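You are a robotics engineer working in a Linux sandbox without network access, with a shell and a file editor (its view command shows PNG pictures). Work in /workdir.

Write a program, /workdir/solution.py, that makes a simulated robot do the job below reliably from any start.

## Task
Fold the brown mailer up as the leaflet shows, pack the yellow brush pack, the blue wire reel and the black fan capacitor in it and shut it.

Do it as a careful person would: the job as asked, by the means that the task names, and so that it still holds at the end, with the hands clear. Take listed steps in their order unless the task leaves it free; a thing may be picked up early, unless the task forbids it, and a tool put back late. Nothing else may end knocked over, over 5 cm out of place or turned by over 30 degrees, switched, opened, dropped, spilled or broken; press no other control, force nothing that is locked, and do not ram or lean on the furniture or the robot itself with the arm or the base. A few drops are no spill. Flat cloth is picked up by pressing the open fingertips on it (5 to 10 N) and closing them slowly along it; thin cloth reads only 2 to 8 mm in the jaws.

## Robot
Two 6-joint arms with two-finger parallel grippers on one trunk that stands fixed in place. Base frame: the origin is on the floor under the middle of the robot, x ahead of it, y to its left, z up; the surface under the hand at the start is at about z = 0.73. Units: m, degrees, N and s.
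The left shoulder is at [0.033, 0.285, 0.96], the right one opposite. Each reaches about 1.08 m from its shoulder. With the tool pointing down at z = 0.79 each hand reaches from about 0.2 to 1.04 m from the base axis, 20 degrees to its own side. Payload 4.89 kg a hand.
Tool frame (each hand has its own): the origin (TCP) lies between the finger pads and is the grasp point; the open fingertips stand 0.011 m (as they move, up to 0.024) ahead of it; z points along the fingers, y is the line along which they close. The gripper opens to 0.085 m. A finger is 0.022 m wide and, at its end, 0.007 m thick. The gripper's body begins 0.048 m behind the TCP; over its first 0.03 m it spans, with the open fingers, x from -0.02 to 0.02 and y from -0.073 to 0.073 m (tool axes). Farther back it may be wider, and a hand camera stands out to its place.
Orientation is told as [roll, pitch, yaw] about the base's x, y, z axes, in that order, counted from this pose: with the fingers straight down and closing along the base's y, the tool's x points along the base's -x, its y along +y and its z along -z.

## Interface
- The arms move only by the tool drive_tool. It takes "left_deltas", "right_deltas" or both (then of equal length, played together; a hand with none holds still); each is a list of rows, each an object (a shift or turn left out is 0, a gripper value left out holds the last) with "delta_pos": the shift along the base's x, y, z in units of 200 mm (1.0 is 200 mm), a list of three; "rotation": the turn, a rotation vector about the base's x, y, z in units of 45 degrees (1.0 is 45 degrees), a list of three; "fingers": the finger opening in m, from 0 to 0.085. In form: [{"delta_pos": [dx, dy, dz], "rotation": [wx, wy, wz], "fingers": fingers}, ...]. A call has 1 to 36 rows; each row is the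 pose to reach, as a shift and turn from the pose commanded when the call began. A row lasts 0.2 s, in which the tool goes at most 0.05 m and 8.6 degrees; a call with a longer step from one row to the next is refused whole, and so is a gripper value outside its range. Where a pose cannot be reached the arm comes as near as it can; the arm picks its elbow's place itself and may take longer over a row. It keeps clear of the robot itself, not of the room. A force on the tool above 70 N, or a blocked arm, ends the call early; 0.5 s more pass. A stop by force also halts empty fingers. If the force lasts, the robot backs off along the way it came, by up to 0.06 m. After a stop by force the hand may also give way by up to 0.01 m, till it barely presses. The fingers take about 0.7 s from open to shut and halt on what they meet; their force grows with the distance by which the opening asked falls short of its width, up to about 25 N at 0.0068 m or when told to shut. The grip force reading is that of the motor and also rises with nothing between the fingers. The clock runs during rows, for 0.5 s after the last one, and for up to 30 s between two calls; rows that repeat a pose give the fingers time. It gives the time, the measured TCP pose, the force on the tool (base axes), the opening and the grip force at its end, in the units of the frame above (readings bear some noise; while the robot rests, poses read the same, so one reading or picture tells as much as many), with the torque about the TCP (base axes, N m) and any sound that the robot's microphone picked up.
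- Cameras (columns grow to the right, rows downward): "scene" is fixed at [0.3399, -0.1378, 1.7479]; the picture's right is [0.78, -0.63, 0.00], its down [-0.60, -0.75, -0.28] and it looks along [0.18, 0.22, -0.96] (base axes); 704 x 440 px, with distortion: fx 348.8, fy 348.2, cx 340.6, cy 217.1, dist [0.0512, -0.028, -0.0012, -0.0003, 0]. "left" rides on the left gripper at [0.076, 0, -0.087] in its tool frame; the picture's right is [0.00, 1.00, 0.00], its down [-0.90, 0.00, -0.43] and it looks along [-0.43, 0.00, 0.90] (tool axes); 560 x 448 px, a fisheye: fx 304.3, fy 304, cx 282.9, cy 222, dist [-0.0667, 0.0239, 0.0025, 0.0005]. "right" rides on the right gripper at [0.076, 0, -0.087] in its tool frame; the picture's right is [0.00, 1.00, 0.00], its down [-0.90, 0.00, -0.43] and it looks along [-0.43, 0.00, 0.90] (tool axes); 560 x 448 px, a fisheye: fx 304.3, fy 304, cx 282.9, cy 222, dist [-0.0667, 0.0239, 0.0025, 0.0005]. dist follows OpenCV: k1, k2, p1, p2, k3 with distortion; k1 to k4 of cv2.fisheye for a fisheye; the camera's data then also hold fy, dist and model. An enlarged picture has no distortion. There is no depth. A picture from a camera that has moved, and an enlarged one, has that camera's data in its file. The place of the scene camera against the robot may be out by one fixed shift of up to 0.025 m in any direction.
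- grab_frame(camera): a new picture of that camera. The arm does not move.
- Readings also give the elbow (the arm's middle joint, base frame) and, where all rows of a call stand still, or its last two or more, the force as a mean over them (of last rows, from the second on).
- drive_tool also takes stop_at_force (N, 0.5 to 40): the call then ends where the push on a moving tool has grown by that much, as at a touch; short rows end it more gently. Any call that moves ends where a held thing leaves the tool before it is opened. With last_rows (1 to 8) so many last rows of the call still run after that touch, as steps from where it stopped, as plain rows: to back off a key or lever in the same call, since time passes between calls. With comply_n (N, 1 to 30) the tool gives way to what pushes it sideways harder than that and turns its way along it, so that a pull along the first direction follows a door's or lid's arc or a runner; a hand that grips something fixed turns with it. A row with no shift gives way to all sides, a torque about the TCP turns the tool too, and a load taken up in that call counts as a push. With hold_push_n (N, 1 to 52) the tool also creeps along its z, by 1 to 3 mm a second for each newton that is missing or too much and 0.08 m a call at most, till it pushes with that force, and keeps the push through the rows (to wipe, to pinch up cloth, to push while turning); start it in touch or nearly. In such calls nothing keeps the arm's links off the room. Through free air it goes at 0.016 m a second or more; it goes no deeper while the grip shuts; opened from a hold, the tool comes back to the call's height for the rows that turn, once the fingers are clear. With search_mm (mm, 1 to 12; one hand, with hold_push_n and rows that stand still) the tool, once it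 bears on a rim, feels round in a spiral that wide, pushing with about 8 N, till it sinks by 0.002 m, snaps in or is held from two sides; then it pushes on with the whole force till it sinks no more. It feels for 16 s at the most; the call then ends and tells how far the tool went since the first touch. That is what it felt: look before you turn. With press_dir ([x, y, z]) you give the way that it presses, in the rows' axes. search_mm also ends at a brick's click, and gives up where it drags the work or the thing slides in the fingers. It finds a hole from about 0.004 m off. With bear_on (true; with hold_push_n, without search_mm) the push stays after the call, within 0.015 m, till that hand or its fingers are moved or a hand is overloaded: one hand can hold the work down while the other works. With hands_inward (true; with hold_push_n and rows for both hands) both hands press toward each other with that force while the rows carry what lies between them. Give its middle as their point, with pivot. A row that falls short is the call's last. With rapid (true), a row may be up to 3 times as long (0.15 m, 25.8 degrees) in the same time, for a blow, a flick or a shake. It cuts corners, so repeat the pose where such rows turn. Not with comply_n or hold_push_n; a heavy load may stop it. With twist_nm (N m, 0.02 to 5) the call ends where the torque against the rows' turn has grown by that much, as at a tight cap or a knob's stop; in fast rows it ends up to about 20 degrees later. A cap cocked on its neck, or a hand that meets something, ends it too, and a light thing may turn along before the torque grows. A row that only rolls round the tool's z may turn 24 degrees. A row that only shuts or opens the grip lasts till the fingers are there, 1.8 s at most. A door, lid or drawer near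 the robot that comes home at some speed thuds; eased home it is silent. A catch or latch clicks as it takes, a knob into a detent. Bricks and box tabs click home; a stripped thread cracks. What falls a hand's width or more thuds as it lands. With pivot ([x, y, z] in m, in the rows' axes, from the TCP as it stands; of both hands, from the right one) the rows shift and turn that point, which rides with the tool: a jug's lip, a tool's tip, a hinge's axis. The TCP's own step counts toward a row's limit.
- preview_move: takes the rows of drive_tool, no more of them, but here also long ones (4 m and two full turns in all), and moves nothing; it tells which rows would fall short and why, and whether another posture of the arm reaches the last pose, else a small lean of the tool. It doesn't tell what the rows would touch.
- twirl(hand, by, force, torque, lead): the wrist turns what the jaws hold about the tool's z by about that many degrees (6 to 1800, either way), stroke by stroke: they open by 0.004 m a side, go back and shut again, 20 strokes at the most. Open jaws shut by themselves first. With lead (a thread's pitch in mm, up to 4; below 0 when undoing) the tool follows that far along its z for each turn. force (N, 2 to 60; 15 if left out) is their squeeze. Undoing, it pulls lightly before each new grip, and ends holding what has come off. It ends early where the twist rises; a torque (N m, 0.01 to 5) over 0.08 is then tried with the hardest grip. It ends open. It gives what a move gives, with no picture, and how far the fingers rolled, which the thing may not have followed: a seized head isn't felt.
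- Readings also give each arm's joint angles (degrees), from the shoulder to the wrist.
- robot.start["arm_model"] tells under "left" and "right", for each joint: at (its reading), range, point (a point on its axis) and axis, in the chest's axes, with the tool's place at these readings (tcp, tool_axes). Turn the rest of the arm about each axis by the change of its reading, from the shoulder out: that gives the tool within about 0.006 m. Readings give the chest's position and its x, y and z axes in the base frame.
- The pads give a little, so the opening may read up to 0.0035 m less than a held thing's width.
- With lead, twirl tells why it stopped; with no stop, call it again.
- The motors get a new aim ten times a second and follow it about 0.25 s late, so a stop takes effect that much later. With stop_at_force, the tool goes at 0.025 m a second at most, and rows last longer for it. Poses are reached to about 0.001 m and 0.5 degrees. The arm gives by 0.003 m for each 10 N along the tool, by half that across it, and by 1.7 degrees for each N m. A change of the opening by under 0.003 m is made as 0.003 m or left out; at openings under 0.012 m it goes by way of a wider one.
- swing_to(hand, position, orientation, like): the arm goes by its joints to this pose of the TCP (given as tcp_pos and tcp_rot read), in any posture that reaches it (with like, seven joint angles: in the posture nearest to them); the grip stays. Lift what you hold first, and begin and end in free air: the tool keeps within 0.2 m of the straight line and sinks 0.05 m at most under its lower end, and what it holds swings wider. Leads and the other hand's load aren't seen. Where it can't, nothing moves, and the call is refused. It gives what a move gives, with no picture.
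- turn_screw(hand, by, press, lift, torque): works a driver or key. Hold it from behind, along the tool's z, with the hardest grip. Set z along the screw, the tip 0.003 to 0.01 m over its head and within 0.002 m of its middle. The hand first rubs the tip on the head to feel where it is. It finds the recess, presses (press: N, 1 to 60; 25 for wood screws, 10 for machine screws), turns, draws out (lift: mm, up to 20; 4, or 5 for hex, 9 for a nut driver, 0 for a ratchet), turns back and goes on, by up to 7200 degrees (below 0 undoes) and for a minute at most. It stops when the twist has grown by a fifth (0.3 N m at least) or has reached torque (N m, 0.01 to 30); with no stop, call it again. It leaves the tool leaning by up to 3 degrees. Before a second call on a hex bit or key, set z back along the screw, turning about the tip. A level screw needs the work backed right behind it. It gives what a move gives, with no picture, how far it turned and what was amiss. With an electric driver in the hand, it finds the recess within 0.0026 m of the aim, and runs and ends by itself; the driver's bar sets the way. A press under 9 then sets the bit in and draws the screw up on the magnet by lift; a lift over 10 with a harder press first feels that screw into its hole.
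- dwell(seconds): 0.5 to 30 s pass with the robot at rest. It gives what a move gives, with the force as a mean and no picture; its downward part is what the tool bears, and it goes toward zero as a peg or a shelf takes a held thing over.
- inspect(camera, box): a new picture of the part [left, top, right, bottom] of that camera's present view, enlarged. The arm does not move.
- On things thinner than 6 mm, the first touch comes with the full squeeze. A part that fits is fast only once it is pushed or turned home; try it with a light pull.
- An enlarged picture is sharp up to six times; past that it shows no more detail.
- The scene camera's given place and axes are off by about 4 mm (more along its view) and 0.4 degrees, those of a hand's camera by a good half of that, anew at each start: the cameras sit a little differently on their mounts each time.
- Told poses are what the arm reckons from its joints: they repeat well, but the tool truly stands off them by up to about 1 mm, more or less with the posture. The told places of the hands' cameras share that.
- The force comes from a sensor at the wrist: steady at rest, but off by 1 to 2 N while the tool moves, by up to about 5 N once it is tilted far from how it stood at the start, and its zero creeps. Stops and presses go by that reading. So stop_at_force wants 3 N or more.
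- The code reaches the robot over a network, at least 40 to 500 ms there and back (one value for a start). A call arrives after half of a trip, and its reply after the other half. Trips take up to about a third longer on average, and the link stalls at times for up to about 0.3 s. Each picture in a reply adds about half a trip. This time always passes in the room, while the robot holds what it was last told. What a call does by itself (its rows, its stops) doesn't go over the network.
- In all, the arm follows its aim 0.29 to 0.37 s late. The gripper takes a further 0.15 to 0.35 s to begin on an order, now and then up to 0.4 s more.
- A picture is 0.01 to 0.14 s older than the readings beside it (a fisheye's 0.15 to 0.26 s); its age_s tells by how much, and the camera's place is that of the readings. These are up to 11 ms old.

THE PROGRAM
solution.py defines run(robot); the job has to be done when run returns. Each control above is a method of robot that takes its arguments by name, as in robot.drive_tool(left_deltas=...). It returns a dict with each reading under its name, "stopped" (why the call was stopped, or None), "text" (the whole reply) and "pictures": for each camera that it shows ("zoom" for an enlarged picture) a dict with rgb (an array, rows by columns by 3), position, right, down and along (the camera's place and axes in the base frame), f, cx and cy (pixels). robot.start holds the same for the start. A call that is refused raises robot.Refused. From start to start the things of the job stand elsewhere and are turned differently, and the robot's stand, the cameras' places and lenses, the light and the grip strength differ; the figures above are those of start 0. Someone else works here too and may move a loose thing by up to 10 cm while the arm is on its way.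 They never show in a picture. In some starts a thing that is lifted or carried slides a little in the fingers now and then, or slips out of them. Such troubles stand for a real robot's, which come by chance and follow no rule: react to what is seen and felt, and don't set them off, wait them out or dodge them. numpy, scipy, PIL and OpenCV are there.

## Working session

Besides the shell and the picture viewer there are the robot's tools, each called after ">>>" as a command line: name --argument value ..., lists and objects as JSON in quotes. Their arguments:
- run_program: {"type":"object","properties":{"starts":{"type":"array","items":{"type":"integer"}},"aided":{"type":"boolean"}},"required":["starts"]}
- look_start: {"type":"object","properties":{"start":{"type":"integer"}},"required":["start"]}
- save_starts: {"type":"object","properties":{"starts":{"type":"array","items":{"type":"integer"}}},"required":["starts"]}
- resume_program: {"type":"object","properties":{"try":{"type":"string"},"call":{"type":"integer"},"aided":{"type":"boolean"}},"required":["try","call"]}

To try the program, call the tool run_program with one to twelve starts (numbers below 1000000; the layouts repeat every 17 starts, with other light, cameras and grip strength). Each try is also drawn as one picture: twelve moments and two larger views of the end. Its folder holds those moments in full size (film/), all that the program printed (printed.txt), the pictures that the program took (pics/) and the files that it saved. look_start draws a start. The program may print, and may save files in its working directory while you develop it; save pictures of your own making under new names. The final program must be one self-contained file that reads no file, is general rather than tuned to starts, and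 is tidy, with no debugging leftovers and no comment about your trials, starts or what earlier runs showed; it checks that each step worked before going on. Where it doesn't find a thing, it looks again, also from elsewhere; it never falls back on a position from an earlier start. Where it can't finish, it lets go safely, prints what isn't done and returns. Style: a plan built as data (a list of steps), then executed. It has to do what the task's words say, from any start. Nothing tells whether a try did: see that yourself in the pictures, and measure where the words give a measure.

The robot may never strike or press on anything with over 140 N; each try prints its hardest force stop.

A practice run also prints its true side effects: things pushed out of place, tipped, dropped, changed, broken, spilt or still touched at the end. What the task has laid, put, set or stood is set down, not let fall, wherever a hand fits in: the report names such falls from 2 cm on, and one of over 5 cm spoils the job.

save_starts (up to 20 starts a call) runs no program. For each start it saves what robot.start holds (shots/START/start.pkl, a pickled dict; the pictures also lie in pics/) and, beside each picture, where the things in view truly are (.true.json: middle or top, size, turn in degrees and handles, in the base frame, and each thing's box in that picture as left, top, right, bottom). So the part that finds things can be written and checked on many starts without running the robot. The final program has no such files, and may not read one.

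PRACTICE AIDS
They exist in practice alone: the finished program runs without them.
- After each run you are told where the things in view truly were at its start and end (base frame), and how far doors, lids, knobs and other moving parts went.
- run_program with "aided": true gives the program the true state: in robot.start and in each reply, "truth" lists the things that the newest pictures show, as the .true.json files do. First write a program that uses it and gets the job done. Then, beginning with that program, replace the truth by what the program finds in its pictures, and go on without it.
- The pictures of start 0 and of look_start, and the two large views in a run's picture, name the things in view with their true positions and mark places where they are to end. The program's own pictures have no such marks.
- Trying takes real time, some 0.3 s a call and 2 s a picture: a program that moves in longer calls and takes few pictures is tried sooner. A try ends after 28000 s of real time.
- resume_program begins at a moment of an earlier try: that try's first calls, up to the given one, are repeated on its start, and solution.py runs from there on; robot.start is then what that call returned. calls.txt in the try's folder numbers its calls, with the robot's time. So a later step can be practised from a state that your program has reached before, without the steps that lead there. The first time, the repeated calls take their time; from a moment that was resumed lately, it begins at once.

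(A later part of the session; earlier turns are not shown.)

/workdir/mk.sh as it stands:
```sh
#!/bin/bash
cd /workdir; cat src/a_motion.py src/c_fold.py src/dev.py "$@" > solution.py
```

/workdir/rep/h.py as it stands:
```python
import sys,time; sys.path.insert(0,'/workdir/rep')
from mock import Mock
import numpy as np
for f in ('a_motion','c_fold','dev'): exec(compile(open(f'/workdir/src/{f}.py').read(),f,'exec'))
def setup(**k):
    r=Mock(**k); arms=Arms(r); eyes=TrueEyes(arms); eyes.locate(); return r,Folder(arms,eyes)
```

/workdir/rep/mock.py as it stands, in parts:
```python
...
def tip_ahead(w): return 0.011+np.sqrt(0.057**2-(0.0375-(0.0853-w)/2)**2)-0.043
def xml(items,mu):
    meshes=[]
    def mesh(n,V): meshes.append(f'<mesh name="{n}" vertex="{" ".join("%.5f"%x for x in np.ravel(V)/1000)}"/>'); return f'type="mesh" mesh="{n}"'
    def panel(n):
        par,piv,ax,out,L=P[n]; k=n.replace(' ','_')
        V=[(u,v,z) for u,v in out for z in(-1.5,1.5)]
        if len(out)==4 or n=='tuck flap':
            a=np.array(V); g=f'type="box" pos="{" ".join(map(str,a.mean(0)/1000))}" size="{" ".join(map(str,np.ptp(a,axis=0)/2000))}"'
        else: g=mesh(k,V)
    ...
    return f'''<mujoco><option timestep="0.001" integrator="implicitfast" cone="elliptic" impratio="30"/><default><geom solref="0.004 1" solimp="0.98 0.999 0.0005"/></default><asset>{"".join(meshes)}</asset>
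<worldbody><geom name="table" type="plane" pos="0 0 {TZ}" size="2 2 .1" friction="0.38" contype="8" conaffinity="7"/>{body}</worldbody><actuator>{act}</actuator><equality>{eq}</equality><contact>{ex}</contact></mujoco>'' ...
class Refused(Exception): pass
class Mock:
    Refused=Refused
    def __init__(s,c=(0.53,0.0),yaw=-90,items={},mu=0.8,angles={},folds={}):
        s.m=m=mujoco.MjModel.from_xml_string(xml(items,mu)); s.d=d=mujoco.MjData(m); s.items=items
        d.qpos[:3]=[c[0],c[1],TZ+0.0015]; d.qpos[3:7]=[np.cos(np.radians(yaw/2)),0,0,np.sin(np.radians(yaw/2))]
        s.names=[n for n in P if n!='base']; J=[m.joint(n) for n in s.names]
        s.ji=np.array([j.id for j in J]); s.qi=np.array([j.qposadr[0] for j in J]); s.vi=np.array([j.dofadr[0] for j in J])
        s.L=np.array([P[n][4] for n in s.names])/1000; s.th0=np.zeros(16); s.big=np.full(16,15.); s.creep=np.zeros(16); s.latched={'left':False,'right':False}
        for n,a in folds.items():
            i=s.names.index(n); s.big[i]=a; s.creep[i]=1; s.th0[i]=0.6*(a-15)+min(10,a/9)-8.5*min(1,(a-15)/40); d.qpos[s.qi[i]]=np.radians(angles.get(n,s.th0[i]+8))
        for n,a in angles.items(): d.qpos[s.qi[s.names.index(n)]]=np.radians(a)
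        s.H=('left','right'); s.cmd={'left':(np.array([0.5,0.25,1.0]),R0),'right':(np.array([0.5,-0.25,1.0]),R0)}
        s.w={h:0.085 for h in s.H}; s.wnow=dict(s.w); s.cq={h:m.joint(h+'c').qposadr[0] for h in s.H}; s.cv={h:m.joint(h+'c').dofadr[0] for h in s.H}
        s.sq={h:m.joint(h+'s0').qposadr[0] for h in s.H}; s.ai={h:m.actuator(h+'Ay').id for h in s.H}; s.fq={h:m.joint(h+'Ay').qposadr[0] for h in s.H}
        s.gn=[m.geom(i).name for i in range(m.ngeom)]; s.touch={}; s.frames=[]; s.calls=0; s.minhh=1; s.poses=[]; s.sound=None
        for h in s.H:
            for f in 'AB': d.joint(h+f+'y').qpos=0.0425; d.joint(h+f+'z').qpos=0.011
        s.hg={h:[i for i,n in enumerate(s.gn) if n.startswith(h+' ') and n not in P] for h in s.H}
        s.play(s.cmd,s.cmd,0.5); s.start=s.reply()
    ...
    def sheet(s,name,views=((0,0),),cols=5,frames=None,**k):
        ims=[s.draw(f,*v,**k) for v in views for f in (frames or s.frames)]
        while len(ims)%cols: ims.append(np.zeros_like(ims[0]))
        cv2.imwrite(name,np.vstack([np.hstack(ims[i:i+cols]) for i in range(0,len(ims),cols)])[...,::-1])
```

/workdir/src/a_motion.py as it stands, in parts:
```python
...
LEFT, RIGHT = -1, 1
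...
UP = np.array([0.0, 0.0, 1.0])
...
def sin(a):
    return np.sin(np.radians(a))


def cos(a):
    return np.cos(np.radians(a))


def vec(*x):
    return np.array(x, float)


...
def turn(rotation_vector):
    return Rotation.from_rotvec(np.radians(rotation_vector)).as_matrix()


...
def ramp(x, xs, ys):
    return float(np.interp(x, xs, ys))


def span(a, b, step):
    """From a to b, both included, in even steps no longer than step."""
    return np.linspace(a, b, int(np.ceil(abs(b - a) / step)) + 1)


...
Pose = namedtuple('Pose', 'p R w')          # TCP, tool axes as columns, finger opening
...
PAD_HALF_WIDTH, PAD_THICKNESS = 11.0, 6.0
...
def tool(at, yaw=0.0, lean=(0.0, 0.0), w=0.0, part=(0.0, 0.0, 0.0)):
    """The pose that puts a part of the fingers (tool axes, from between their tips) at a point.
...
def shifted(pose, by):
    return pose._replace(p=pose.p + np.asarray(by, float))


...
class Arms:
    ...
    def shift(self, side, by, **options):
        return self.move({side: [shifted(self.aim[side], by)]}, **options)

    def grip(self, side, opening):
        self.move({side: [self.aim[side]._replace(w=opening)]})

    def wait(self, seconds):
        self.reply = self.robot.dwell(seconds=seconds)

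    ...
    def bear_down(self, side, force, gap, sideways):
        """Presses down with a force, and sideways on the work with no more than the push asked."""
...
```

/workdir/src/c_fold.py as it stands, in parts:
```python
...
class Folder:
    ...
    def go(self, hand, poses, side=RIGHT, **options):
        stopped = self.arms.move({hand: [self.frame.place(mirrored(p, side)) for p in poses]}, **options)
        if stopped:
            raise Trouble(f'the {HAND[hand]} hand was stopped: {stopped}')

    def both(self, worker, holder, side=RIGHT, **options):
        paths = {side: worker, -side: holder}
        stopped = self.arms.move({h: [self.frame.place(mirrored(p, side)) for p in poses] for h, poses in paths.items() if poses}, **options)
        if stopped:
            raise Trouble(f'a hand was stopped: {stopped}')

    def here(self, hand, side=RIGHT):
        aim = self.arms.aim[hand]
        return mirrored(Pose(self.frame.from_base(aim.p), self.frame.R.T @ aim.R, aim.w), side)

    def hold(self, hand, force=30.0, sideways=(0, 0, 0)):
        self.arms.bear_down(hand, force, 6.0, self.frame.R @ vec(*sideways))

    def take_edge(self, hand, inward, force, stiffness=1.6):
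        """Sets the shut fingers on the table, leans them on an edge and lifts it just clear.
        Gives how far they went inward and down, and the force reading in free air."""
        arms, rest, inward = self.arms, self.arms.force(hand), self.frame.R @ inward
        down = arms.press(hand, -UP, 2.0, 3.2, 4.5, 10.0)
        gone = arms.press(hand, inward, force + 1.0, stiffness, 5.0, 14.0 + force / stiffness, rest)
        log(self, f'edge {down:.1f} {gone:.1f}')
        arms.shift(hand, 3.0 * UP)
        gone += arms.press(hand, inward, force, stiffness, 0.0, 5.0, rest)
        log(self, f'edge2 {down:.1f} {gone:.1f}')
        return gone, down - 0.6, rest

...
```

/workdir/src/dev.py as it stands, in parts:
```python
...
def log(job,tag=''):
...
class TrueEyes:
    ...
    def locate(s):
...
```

View /workdir/m1.png

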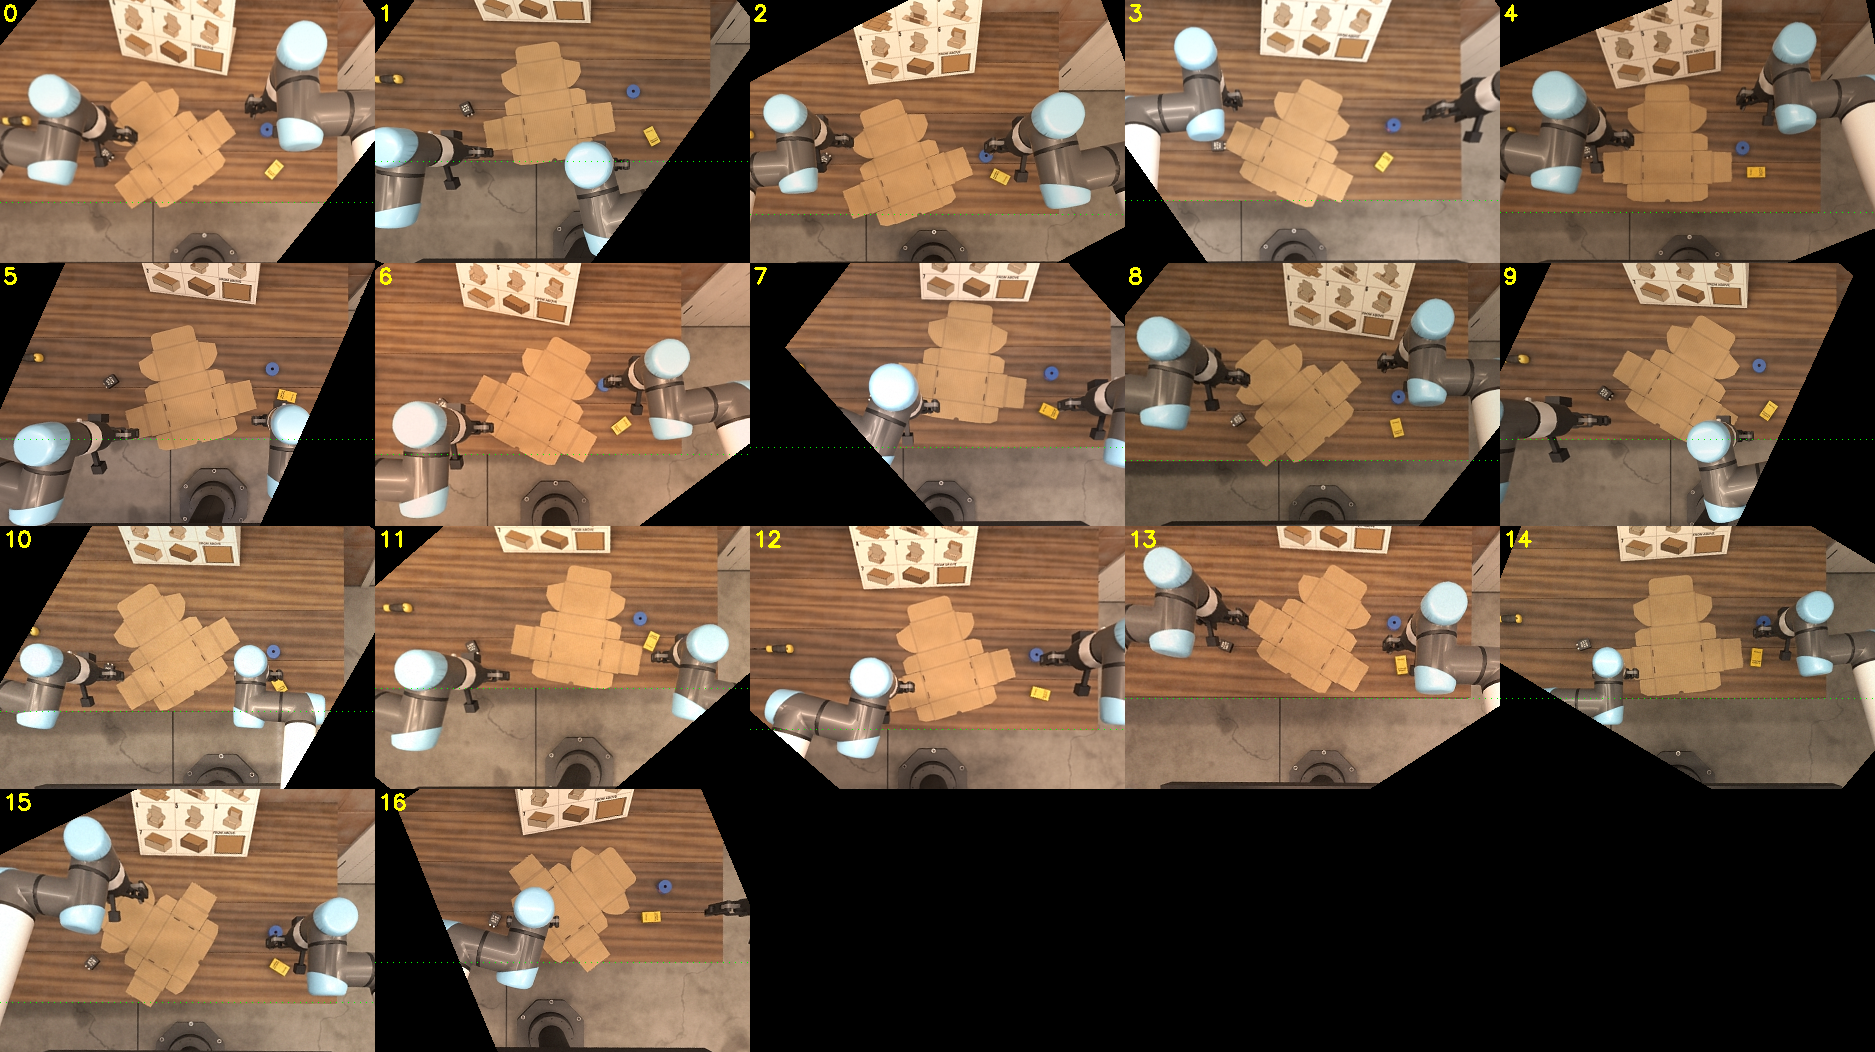

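```bash
cd /workdir && python3 - <<'E'
s=open('rep/mock.py').read()
s=s.replace("def xml(items,mu):","def xml(items,mu,xe):").replace('type="plane" pos="0 0 {TZ}" size="2 2 .1"','type="box" pos="{xe+0.4} 0 {TZ-0.02}" size="0.4 0.8 0.02"')
s=s.replace("mu=0.8,angles={},folds={}):","mu=0.65,angles={},folds={},xe=0.445):").replace("xml(items,mu))","xml(items,mu,xe))")
open('rep/mock.py','w').write(s)
s=open('src/c_fold.py').read()
s=s[:s.index("    def take_edge(self")]+'''    def tip_blank(self, edge):
        """Presses the overhanging front wall down, so that the lid's end rises for a finger."""
        lever = 118 + edge
        def press(a, up=0.0):
            return tool((-20, edge - lever * cos(a), 3 - lever * sin(a) + up), 0, (0, 0), 85, (-9.5, 0, 0))
        self.both([self.fork(6, 150, 60), self.fork(6, 150)], [press(0, 60), press(0, 5)])
        self.go(LEFT, [press(a, -1.2) for a in span(0, 18.5, 4)] + [press(18.5, -1.2)])
        log(self, 'seesaw')
        self.go(RIGHT, [self.fork(6)], step=25)
        self.go(LEFT, [press(a) for a in span(18.5, 0, 3)] + [press(0, 25)])
        log(self, 'on fork')

    @staticmethod
    def fork(a, u=65, up=0.0):
        lean = ramp(a, [6, 35, 90, 130], [62, 54, 32, 25])
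        yaw = ramp(a, [6, 35, 90], [0, 28, 90])
        return tool((u, 64 + 220 * cos(a), 4 + 220 * sin(a) + up), yaw, (lean, 0), ramp(a, [90, 120], [85, 60]), (0, -ramp(a, [90, 120], [85, 60]) / 2, 0))

    def back_wall(self):
        hold = tool((-30, 5, 18), 0, (0, 0), 85)
        self.go(LEFT, [shifted(hold, 12 * UP), hold])
        self.hold(LEFT, 25, gap=15)
        log(self, 'held')
        self.go(RIGHT, [self.fork(a) for a in span(6, 70, 6)])
        log(self, 'push70')
        self.go(RIGHT, [self.fork(a) for a in span(70, 18, 8)])
        log(self, 'back')
        hold = tool((-168, -5, 11), -90, (-25, 0), 85)
        self.go(LEFT, [shifted(self.here(LEFT), 30 * UP), shifted(hold, 25 * UP), hold])
        self.hold(LEFT, 22)
        for a0, a1 in ((18, 95), (95, 149)):
            self.go(RIGHT, [self.fork(a) for a in span(a0, a1, 7)])
            log(self, f'push{a1}')
        self.arms.wait(5)
        self.go(RIGHT, [self.fork(a) for a in span(149, 75, 8)] + [self.fork(75, 150)])
        log(self, 'free')

    def front_wall(self):
        def under(a, r):
            return tool(vec(65, -64 - r * cos(a) - 1.5 * sin(a), 1.5 + r * sin(a) - 1.5 * cos(a)), 0, (0, -ramp(a, [50, 90], [35, 30])), 0, (-11, 0, 0))
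        hold = tool((-55, 22, 9), 0, (0, -5), 85)
        self.both([tool((190, 40, 220)), tool((150, -120, 140)), under(25, 110), under(-18, 100), under(-22, 64)],
                  [shifted(self.here(LEFT), 40 * UP), tool((-170, -40, 60), 0, (0, -5), 85), tool((-55, -10, 60), 0, (0, -5), 85), hold])
        self.hold(LEFT, 35)
        log(self, 'held')
        for a0, a1 in ((-22, 30), (30, 143)):
            self.go(RIGHT, [under(a, ramp(a, [20, 80], [63, 56])) for a in span(a0, a1, 9)])
            log(self, f'push{a1}')
        self.arms.wait(5)
        self.go(RIGHT, [under(a, 58) for a in span(143, 65, 12)] + [under(60, 90)])
        log(self, 'free')

    def ears(self, side):
        def front(a, top=False):
            along, out = vec(cos(a), sin(a), 0), vec(sin(a), -cos(a), 0)
            lean = (ramp(a, [0, 60, 110, 150], [0, 33, 33, 15]), -ramp(a, [0, 45, 120, 150], [18, 18, -14, -18]))
            return touching(vec(99.8, -66.5, ramp(a, [100, 150], [20, 15])) + 47 * along + 1.5 * out, out, 0, lean)
        def back(a):
            along, out = vec(cos(a), -sin(a), 0), vec(sin(a), cos(a), 0)
            lean = (ramp(a, [0, 70, 110, 150], [36, 38, 25, 5]), ramp(a, [0, 40, 100, 150], [32, 22, -18, -33]))
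            return touching(vec(99.8, 66.5, ramp(a, [100, 150], [20, 15])) + 47 * along + 1.5 * out, out, 90, lean)
        hold = tool((-150, 0, 9), 0, (0, 0), 85)
        self.both([shifted(front(-25), 90 * UP), front(-25)], [shifted(self.here(-side, side), 90 * UP), shifted(hold, 90 * UP), hold], side)
        self.hold(-side, 20)
        for name, ear in (('front', front), ('back', back)):
            if name == 'back':
                self.go(side, [tool((200, -20, 30), 45, (30, 0)), shifted(ear(-25), (50, -20, 10)), shifted(ear(-25), (30, 0, 0)), ear(-25)], side)
            self.go(side, [ear(a) for a in span(-25, EAR, 10)], side)
            log(self, name + ' ear over')
            self.arms.wait(5)
            self.go(side, [ear(a) for a in span(EAR, 70, 12)], side)
            log(self, name + ' ear free')
        self.go(side, [shifted(ear(70), (50, -20, 60)), tool((220, -40, 130))], side)

    def side_wall(self, side):
        pivot = vec(0, 64, 0)
        def pinch(tilt, w, up=0.0):
            pose, R = tool((-30, -64, 40 + up), -90, (0, 0), w), turn([-tilt, 0, 0])
            return Pose(pivot + R @ (pose.p - pivot), R @ pose.R, w)
        def fork(u, v, z, lean, w=85):
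            return tool((u, v, z), 0, (lean, 0), w, (0, -w / 2, 0))
        def raising(a):
            r = ramp(a, [8, 60], [128, 122])
            return fork(103.3 + r * cos(a) + 1.5 * sin(a), ramp(a, [20, 80], [-38, 5]), 1.5 + r * sin(a), ramp(a, [15, 90], [50, 25]), ramp(a, [30, 80], [85, 45]))
        def bending(g):
            return fork(103.3 - 48 * sin(g) + 1.5, 5, 76 + 48 * cos(g) + 4 * sin(g), 25, 45)
        def rolling(g):
            half = (180 - g) / 2
            w = 2 * 36 * sin(half) + 9.6 * cos(half)
            return tool((104.8, 8, 76 - 36 - 4 * sin(half)), 0, (half, 0), w, (0, -w / 2, 0))
        def pushing(a, g):
            apex = vec(103.3 + 74 * cos(a), 8, 1.5 + 74 * sin(a))
            at = apex + 38 * vec(cos(a + g), 0, sin(a + g)) + 3 * vec(sin(a + g), 0, -cos(a + g))
            return tool(at, 0, (48, 0), 58, (0, 29, 0))
        self.both([fork(290, -38, 100, 50), fork(290, -38, 17, 50)], [shifted(self.here(-side, side), 100 * UP), shifted(pinch(0, 50, 70), (0, -10, 0)), shifted(pinch(0, 50), (0, -5, 0))], side)
        self.go(-side, [shifted(pinch(0, 0), (0, 0, 0))] * 4, side)
        log(self, 'pinched')
        self.go(-side, [pinch(t, 0) for t in span(0, 20, 4)], side)
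        log(self, 'tilted')
        self.go(side, [raising(7)], side, step=25)
        self.go(-side, [pinch(t, 0) for t in span(20, 0, 4)], side)
        self.arms.press(-side, -UP, 12, 3.2, 0, 10)
        log(self, 'on fork')
        self.go(side, [raising(a) for a in span(7, 50, 6)], side)
        log(self, 'raise50')
        self.go(side, [raising(a) for a in span(50, 90, 6)] + [bending(g) for g in span(0, 80, 10)], side)
        log(self, 'bent')
        self.go(side, [bending(g) for g in span(80, 0, 12)] + [raising(a) for a in span(90, 50, 8)], side)
        log(self, 'free')
        self.go(side, [fork(250, 5, 80, 45, 58), shifted(pushing(48, 25), (60, 0, 0)), pushing(48, 25)], side)
        log(self, 'again')
        self.go(side, [pushing(a, ramp(a, [48, 90], [25, 45])) for a in span(48, 90, 7)] + [pushing(90, g) for g in span(45, 85, 8)], side)
        log(self, 'pushed')
        self.go(side, [rolling(g) for g in span(90, 150, 6)], side)
        log(self, 'roll150')
        self.go(side, [rolling(g) for g in span(150, 172, 5)] + [rolling(180)._replace(w=0)] * 5, side)
        log(self, 'squeezed')
        self.go(side, [rolling(180)._replace(w=30)] * 4 + [shifted(rolling(180)._replace(w=30), 70 * UP)], side)
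        self.arms.shift(-side, 3 * UP)
        self.go(-side, [pinch(0, 40)] * 4 + [pinch(0, 40, 70)], side)
        log(self, 'done')

EAR = 152

def touching(at, out, yaw, lean):
    """Shut fingers whose tip just touches a face with the outward normal given."""
    n = tool(at, yaw, lean).R.T @ out
    return tool(at, yaw, lean, 0, (-PAD_HALF_WIDTH * np.clip(5 * n[0], -1, 1), -PAD_THICKNESS * np.clip(5 * n[1], -1, 1), 0))
'''
s=s.replace("def hold(self, hand, force=30.0, sideways=(0, 0, 0)):\n        self.arms.bear_down(hand, force, 6.0,","def hold(self, hand, force=30.0, sideways=(0, 0, 0), gap=6.0):\n        self.arms.bear_down(hand, force, gap,")
open('src/c_fold.py','w').write(s)
E
cd rep; cat > t2.py <<'E'
from h import *
r,J=setup()
try:
    J.arms.grip(RIGHT,85); J.tip_blank(-85); J.back_wall(); J.eyes.locate(); J.front_wall(); J.eyes.locate()
    J.ears(RIGHT); J.eyes.locate(); J.ears(LEFT)
except Trouble as e: print(e); log(J,'fail')
r.sheet('/workdir/m1.png',views=((20,25),),cols=7,size=240,span=0.7,at=(0.05,0,0.12))
E
python3 t2.py
```

```text
6 seesaw: F=-5 B=-2 lid=-1 | 527 0 753 -90.0 t14 L[-0. -2.6 2.9] R[-0. -0. -0.]
       front wall / l padA 1; front wall / l padB 1 | gap 1000
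9 on fork: B=1 lid=1 | 529 0 739 -90.0 t5 L[-0. -0. -0.] R[0.  0.1 -0.3]
       front wall / l padA 1; front wall / l padB 1; r padB / tuck flap 0 | gap 1000
12 held: B=7 lid=5 | 530 0 731 -89.8 t0 L[-0.3 1.1 23.6] R[0.3 -0.3 -0.9]
       r padB / tuck flap 0; r padwB / tuck flap 1; base / l padB 4; base / l padA 4 | gap 100
15 push70: B=67 lid=8 tuck=2 | 531 1 731 -89.2 t0 L[-1.5 3. 23.8] R[5.2 0. -2.7]
       base / l padA 3; base / l padB 4; r padwB / tuck flap 3; r padB / tuck flap 1; r linkB / tuck flap 5 | gap 38
18 back: B=23 | 531 1 731 -89.2 t0 L[-1.4 2.8 23.6] R[0. 0. -0.]
       base / l padA 3; base / l padB 3; r linkB / tuck flap 5; r padB / tuck flap 1; r padwB / tuck flap 1 | gap 38
26 push95: B=91 lid=7 tuck=1 lfe=2 lo=2 lt=1 ro=-1 | 530 1 734 -89.1 t2 L[0.2 0. 22.3] R[0.4 0.9 -0.2]
       l outer wall / l padA 7; l outer wall / l padB 7; r padwB / tuck flap 1; r padB / tuck flap 1; l back ear / l outer wall 1 | gap 100
29 push149: B=138 lid=17 tuck=2 lbe=-5 rbe=-5 lt=1 | 530 1 731 -89.1 t0 L[0.2 -0. 22.3] R[0. 1.5 1.2]
       r padB / tuck flap 2; l outer wall / l padA 6; l outer wall / l padB 6; l back ear / l padwA 1; base / l back ear 32; base / r back ear 34; r back ear / r outer wall 9; l back ear / l outer wall 8 | gap 100
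37 free: B=79 lid=1 lt=1 | 529 2 731 -89.2 t0 L[0.2 -0. 22.3] R[0. 0. -0.]
       base / l back ear 29; base / r back ear 29; r padB / tuck flap 2; l back ear / l outer wall 6; r back ear / r outer wall 6; l outer wall / l padA 6; l outer wall / l padB 6; l back ear / l padwA 1 | gap 100
43 held: B=77 lid=1 | 529 2 731 -89.2 t0 L[0.  0.6 35.2] R[0. 0. -0.]
       base / l padA 6; base / l padB 9; l outer wall / l padA 4 | gap 100
45 push30: F=33 B=76 lid=1 | 529 2 731 -89.1 t0 L[0.  0.7 35.2] R[0.1 -3. -2.2]
       base / l padA 5; base / l padB 9; l outer wall / l padA 4; front wall / r padwA 4; front wall / r padwB 2 | gap 95
49 push143: F=139 B=75 lid=1 lfe=-6 rfe=-6 | 529 2 731 -89.1 t0 L[0.  0.7 35.2] R[-0.1 -4.8 8.9]
       base / l padA 5; base / l padB 9; front wall / r padwA 4; front wall / r padwB 2; l outer wall / l padA 4; front wall / r padA 3; front wall / r padB 3; l front ear / l outer wall 11; base / l front ear 52; base / r front ear 52; r front ear / r outer wall 11 | gap 42
56 free: F=83 B=73 lid=1 | 529 2 731 -89.0 t0 L[0.  0.8 35.2] R[0. -0. -0.]
       base / l front ear 47; base / r front ear 47; base / l padA 5; base / l padB 9; front wall / r padA 3; front wall / r padB 3; l front ear / l outer wall 5; r front ear / r outer wall 5; l outer wall / l padA 4 | gap 43
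63 front ear over: F=85 B=72 rfe=152 | 529 2 731 -89.0 t0 L[-0.  0.1 18.8] R[0.9 0.9 0.9]
       l inner wall / l padA 3; base / l padB 2; l outer wall / l padB 1; r front ear / r linkA 1; r front ear / r padwA 2; r front ear / r padA 2; r followerA / r front ear 2 | gap 96
70 front ear free: F=80 B=71 rfe=90 | 529 2 731 -89.1 t0 L[-0.1 0.1 18.8] R[0. 0. -0.]
       base / l padB 1; r front ear / r padA 1; r front ear / r padwA 1; l outer wall / l padB 1; l inner wall / l padA 2 | gap 100
78 back ear over: F=67 B=82 lid=1 rfe=148 rbe=152 | 529 2 731 -89.3 t0 L[-0.1 -0. 18.8] R[2.1 -0.4 1.6]
       base / l padB 2; l outer wall / l padB 1; l inner wall / l padA 2; r back ear / r followerA 2; r back ear / r padA 3; r lid wing / r sidebox 2; r back ear / r padwA 2; r back ear / r padwB 2; r back ear / r padB 2; r followerA / r front ear 1; r couplerA / r front ear 5 | gap 100
85 back ear free: F=68 B=78 lid=1 rfe=90 rbe=89 | 530 3 731 -89.1 t0 L[-0.2 -0.1 18.9] R[0. -0. 0.]
       base / l padB 1; r couplerA / r front ear 1; r back ear / r padB 1; l outer wall / l padB 1; l inner wall / l padA 2 | gap 100
96 front ear over: F=76 B=70 lfe=171 rfe=72 rbe=86 | 543 -8 731 -94.4 t0 L[-1.7 2.3 0.4] R[0.9 -0.2 18.8]
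       base / l padB 1; l outer wall / l padB 1; l inner wall / l padA 2; l front ear / l padwA 8; l front ear / l padwB 26; r front ear / r linkA 5; base / r padA 4; r padB / r wall top 2; r inner wall / r padB 1; l followerB / l front ear 5; l front ear / l linkB 16; l front ear / l padB 4; l front ear / l padA 3 | gap 100
103 front ear free: F=72 B=70 lfe=101 rfe=75 rbe=85 | 543 -8 731 -94.0 t0 L[-0. 0. -0.] R[0.9 -0.3 18.8]
       base / r padA 3; l front ear / l padA 3; r padB / r wall top 2; r inner wall / r padB 1; l front ear / l padB 2; r front ear / r linkA 0 | gap 100
111 back ear over: F=92 B=75 lid=1 lfe=115 rfe=77 rbe=83 | 543 -30 731 -93.6 t0 L[-22.7  1.8 14.6] R[10.8 1.6 19.1]
       base / r padA 6; r padB / r wall top 4; r inner wall / r padB 2; r front ear / r linkA 1; l back ear / l padA 24; r outer wall / r padB 8; r back ear / r linkA 3; l couplerB / l front ear 15; front wall / l couplerB 14; r front ear / r palm 12; front wall / l palm 12; l front ear / l palm 12 | gap 100
118 back ear free: F=89 B=73 lid=1 lfe=97 rfe=78 rbe=83 | 541 -29 731 -92.9 t0 L[-0. -0. 0.] R[6.7 0.7 19. ]
       base / r padA 4; front wall / l palm 4; front wall / l couplerB 12; l front ear / l palm 16; l couplerB / l front ear 9; r outer wall / r padB 4; r front ear / r outer wall 2; r front ear / r palm 6 | gap 100
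```

```bash
cd /workdir; ls; ls src ex rep runs | head -100; cat src/a_motion.py
```

```text
ex
geom.py
lib.py
m1.png
m2.png
mk.sh
pics
rep
runs
shots
show_truth.py
solution.py
src
start0
table.py
vis.py
ex:
e1.py
e2.py
e3.py
e4.py
e5.py
e6.py
e7.py

rep:
h.py
mock.py
t1.py
t2.py

runs:
002_start9
003_start9
004_start4
005_start4
006_start4
007_start4
008_start4
009_start4
010_start4
011_start4
012_start4
013_start4
014_start4
015_start4
016_start4
017_start4
018_start4
019_start21
019_start4

src:
a_motion.py
c_fold.py
dev.py
import numpy as np
import cv2
from collections import namedtuple
from scipy.spatial.transform import Rotation

# Lengths are in mm and angles in degrees, except in what is sent to or read from the robot.
# Mailer frame: origin on the table under the middle of the base panel, u to the right along the
# long side, v toward the lid, z up.

LEFT, RIGHT = -1, 1
HAND = {LEFT: 'left', RIGHT: 'right'}
UP = np.array([0.0, 0.0, 1.0])


class Trouble(Exception):
    """A step did not come out as it should."""


def sin(a):
    return np.sin(np.radians(a))


def cos(a):
    return np.cos(np.radians(a))


def vec(*x):
    return np.array(x, float)


def unit(x):
    return np.asarray(x, float) / np.linalg.norm(x)


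def turn(rotation_vector):
    return Rotation.from_rotvec(np.radians(rotation_vector)).as_matrix()


def turn_between(a, b):
    return np.degrees(Rotation.from_matrix(b @ a.T).as_rotvec())


def ramp(x, xs, ys):
    return float(np.interp(x, xs, ys))


def span(a, b, step):
    """From a to b, both included, in even steps no longer than step."""
    return np.linspace(a, b, int(np.ceil(abs(b - a) / step)) + 1)


# ---------------------------------------------------------------------------------------------
# Tool poses and arm motion
# ---------------------------------------------------------------------------------------------

Pose = namedtuple('Pose', 'p R w')          # TCP, tool axes as columns, finger opening
TOOL_DOWN_BASE = np.diag([-1.0, 1.0, -1.0])
TOOL_DOWN = turn([0, 0, 90]) @ TOOL_DOWN_BASE
PAD_HALF_WIDTH, PAD_THICKNESS = 11.0, 6.0


def tip_ahead(opening):
    """How far the fingertips stand ahead of the TCP."""
    return np.sqrt(57.0 ** 2 - (opening / 2 - 5.15) ** 2) - 32.0


def tool(at, yaw=0.0, lean=(0.0, 0.0), w=0.0, part=(0.0, 0.0, 0.0)):
    """The pose that puts a part of the fingers (tool axes, from between their tips) at a point.

    At yaw 0 the fingers close along u and the camera is on the front side; lean tilts the
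    hand's body toward u and v."""
    R = turn([-lean[1], lean[0], 0]) @ turn([0, 0, yaw]) @ TOOL_DOWN
    return Pose(np.asarray(at, float) - R @ (np.asarray(part, float) + tip_ahead(w) * UP), R, w)


def shifted(pose, by):
    return pose._replace(p=pose.p + np.asarray(by, float))


def mirrored(pose, side):
    """A pose written for the right of the mailer, as it is on the given side."""
    if side == RIGHT:
        return pose
    flip = np.diag([-1.0, 1.0, 1.0])
    return Pose(flip @ pose.p, flip @ pose.R @ np.diag([1.0, -1.0, 1.0]), pose.w)


class Frame:
    """A level frame on the table."""

    def __init__(self, x, y, z, yaw):
        self.origin, self.yaw, self.R = vec(x, y, z), yaw, turn([0, 0, yaw])

    def to_base(self, points):
        return np.asarray(points, float) @ self.R.T + self.origin

    def from_base(self, points):
        return (np.asarray(points, float) - self.origin) @ self.R

    def place(self, pose):
        return Pose(self.to_base(pose.p), self.R @ pose.R, pose.w)


class Arms:
    """Drives both hands through poses given in the base frame."""

    def __init__(self, robot):
        self.robot, self.reply = robot, robot.start
        self.aim = {side: self.pose(side) for side in HAND}
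        self.heard = ''

    def reading(self, side, name):
        return np.asarray(self.reply[f'{HAND[side]}_{name}'], float)

    def opening(self, side):
        return 1000 * float(self.reading(side, 'gripper_width'))

    def pose(self, side):
        R = Rotation.from_euler('xyz', self.reading(side, 'tcp_rot'), degrees=True).as_matrix()
        opening = float(np.clip(self.opening(side), 0, 85))
        return Pose(1000 * self.reading(side, 'tcp_pos'), R @ TOOL_DOWN_BASE, opening)

    def force(self, side):
        return self.reading(side, 'contact_force')

    def _rows(self, start, poses, step, swing):
        rows = []
        for goal in poses:
            rotation = turn_between(start.R, goal.R)
            n = max(1, int(np.ceil(max(np.linalg.norm(goal.p - start.p) / step,
                                       np.linalg.norm(rotation) / swing) - 1e-6)))
            rows += [Pose(start.p + (goal.p - start.p) * k / n, turn(rotation * k / n) @ start.R,
                          start.w + (goal.w - start.w) * k / n) for k in range(1, n + 1)]
            start = goal
        return rows

    def move(self, paths, step=45.0, swing=8.4, **options):
        """Plays {side: [pose, ...]}, at most step mm and swing degrees a row."""
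        rows = {side: self._rows(self.aim[side], poses, step, swing) for side, poses in paths.items()}
        count = max(map(len, rows.values()))
        for first in range(0, count, 36):
            batch = {side: (r + r[-1:] * count)[first:min(first + 36, count)] for side, r in rows.items()}
            deltas = {f'{HAND[side]}_deltas': [
                {'delta_pos': ((pose.p - self.aim[side].p) / 200).tolist(),
                 'rotation': (turn_between(self.aim[side].R, pose.R) / 45).tolist(),
                 'fingers': float(np.clip(pose.w, 0, 85)) / 1000} for pose in poses]
                for side, poses in batch.items()}
            self.reply = self.robot.drive_tool(**deltas, **options)
            self.heard += self.reply['text']
            for side, poses in batch.items():
                self.aim[side] = poses[-1]
            if self.reply['stopped']:
                for side in batch:
                    self.aim[side] = self.pose(side)._replace(w=self.aim[side].w)
                return self.reply['stopped']
        return None

    def shift(self, side, by, **options):
        return self.move({side: [shifted(self.aim[side], by)]}, **options)

    def grip(self, side, opening):
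        self.move({side: [self.aim[side]._replace(w=opening)]})

    def wait(self, seconds):
        self.reply = self.robot.dwell(seconds=seconds)

    def press(self, side, direction, force, stiffness, gap, limit, rest=None):
        """Closes a gap and leans on what is there with a force; gives how far the aim went."""
        rest = self.force(side) if rest is None else rest
        gone = 0.0
        for attempt in range(8):
            felt = -(self.force(side) - rest) @ direction
            if abs(felt - force) < max(0.6, 0.1 * force):
                return gone
            advance = (force - felt) / stiffness + (gap if attempt == 0 else 1.0 if felt < 0.5 else 0.0)
            advance = min(advance, limit - gone)
            self.move({side: [shifted(self.aim[side], advance * direction)] * 2}, step=8)
            gone += advance
        raise Trouble(f'the {HAND[side]} hand met {felt:.1f} N where it should meet {force:.1f} N')

    def bear_down(self, side, force, gap, sideways):
        """Presses down with a force, and sideways on the work with no more than the push asked."""
        rest = self.force(side)
        self.press(side, -UP, force, 3.2, gap, gap + force / 3.2 + 8)
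        for _ in range(3):
            excess = (self.force(side) - rest + sideways) * vec(1, 1, 0)
            if np.linalg.norm(excess) < 1.5:
                break
            self.move({side: [shifted(self.aim[side], excess / 3.5)] * 2})
```

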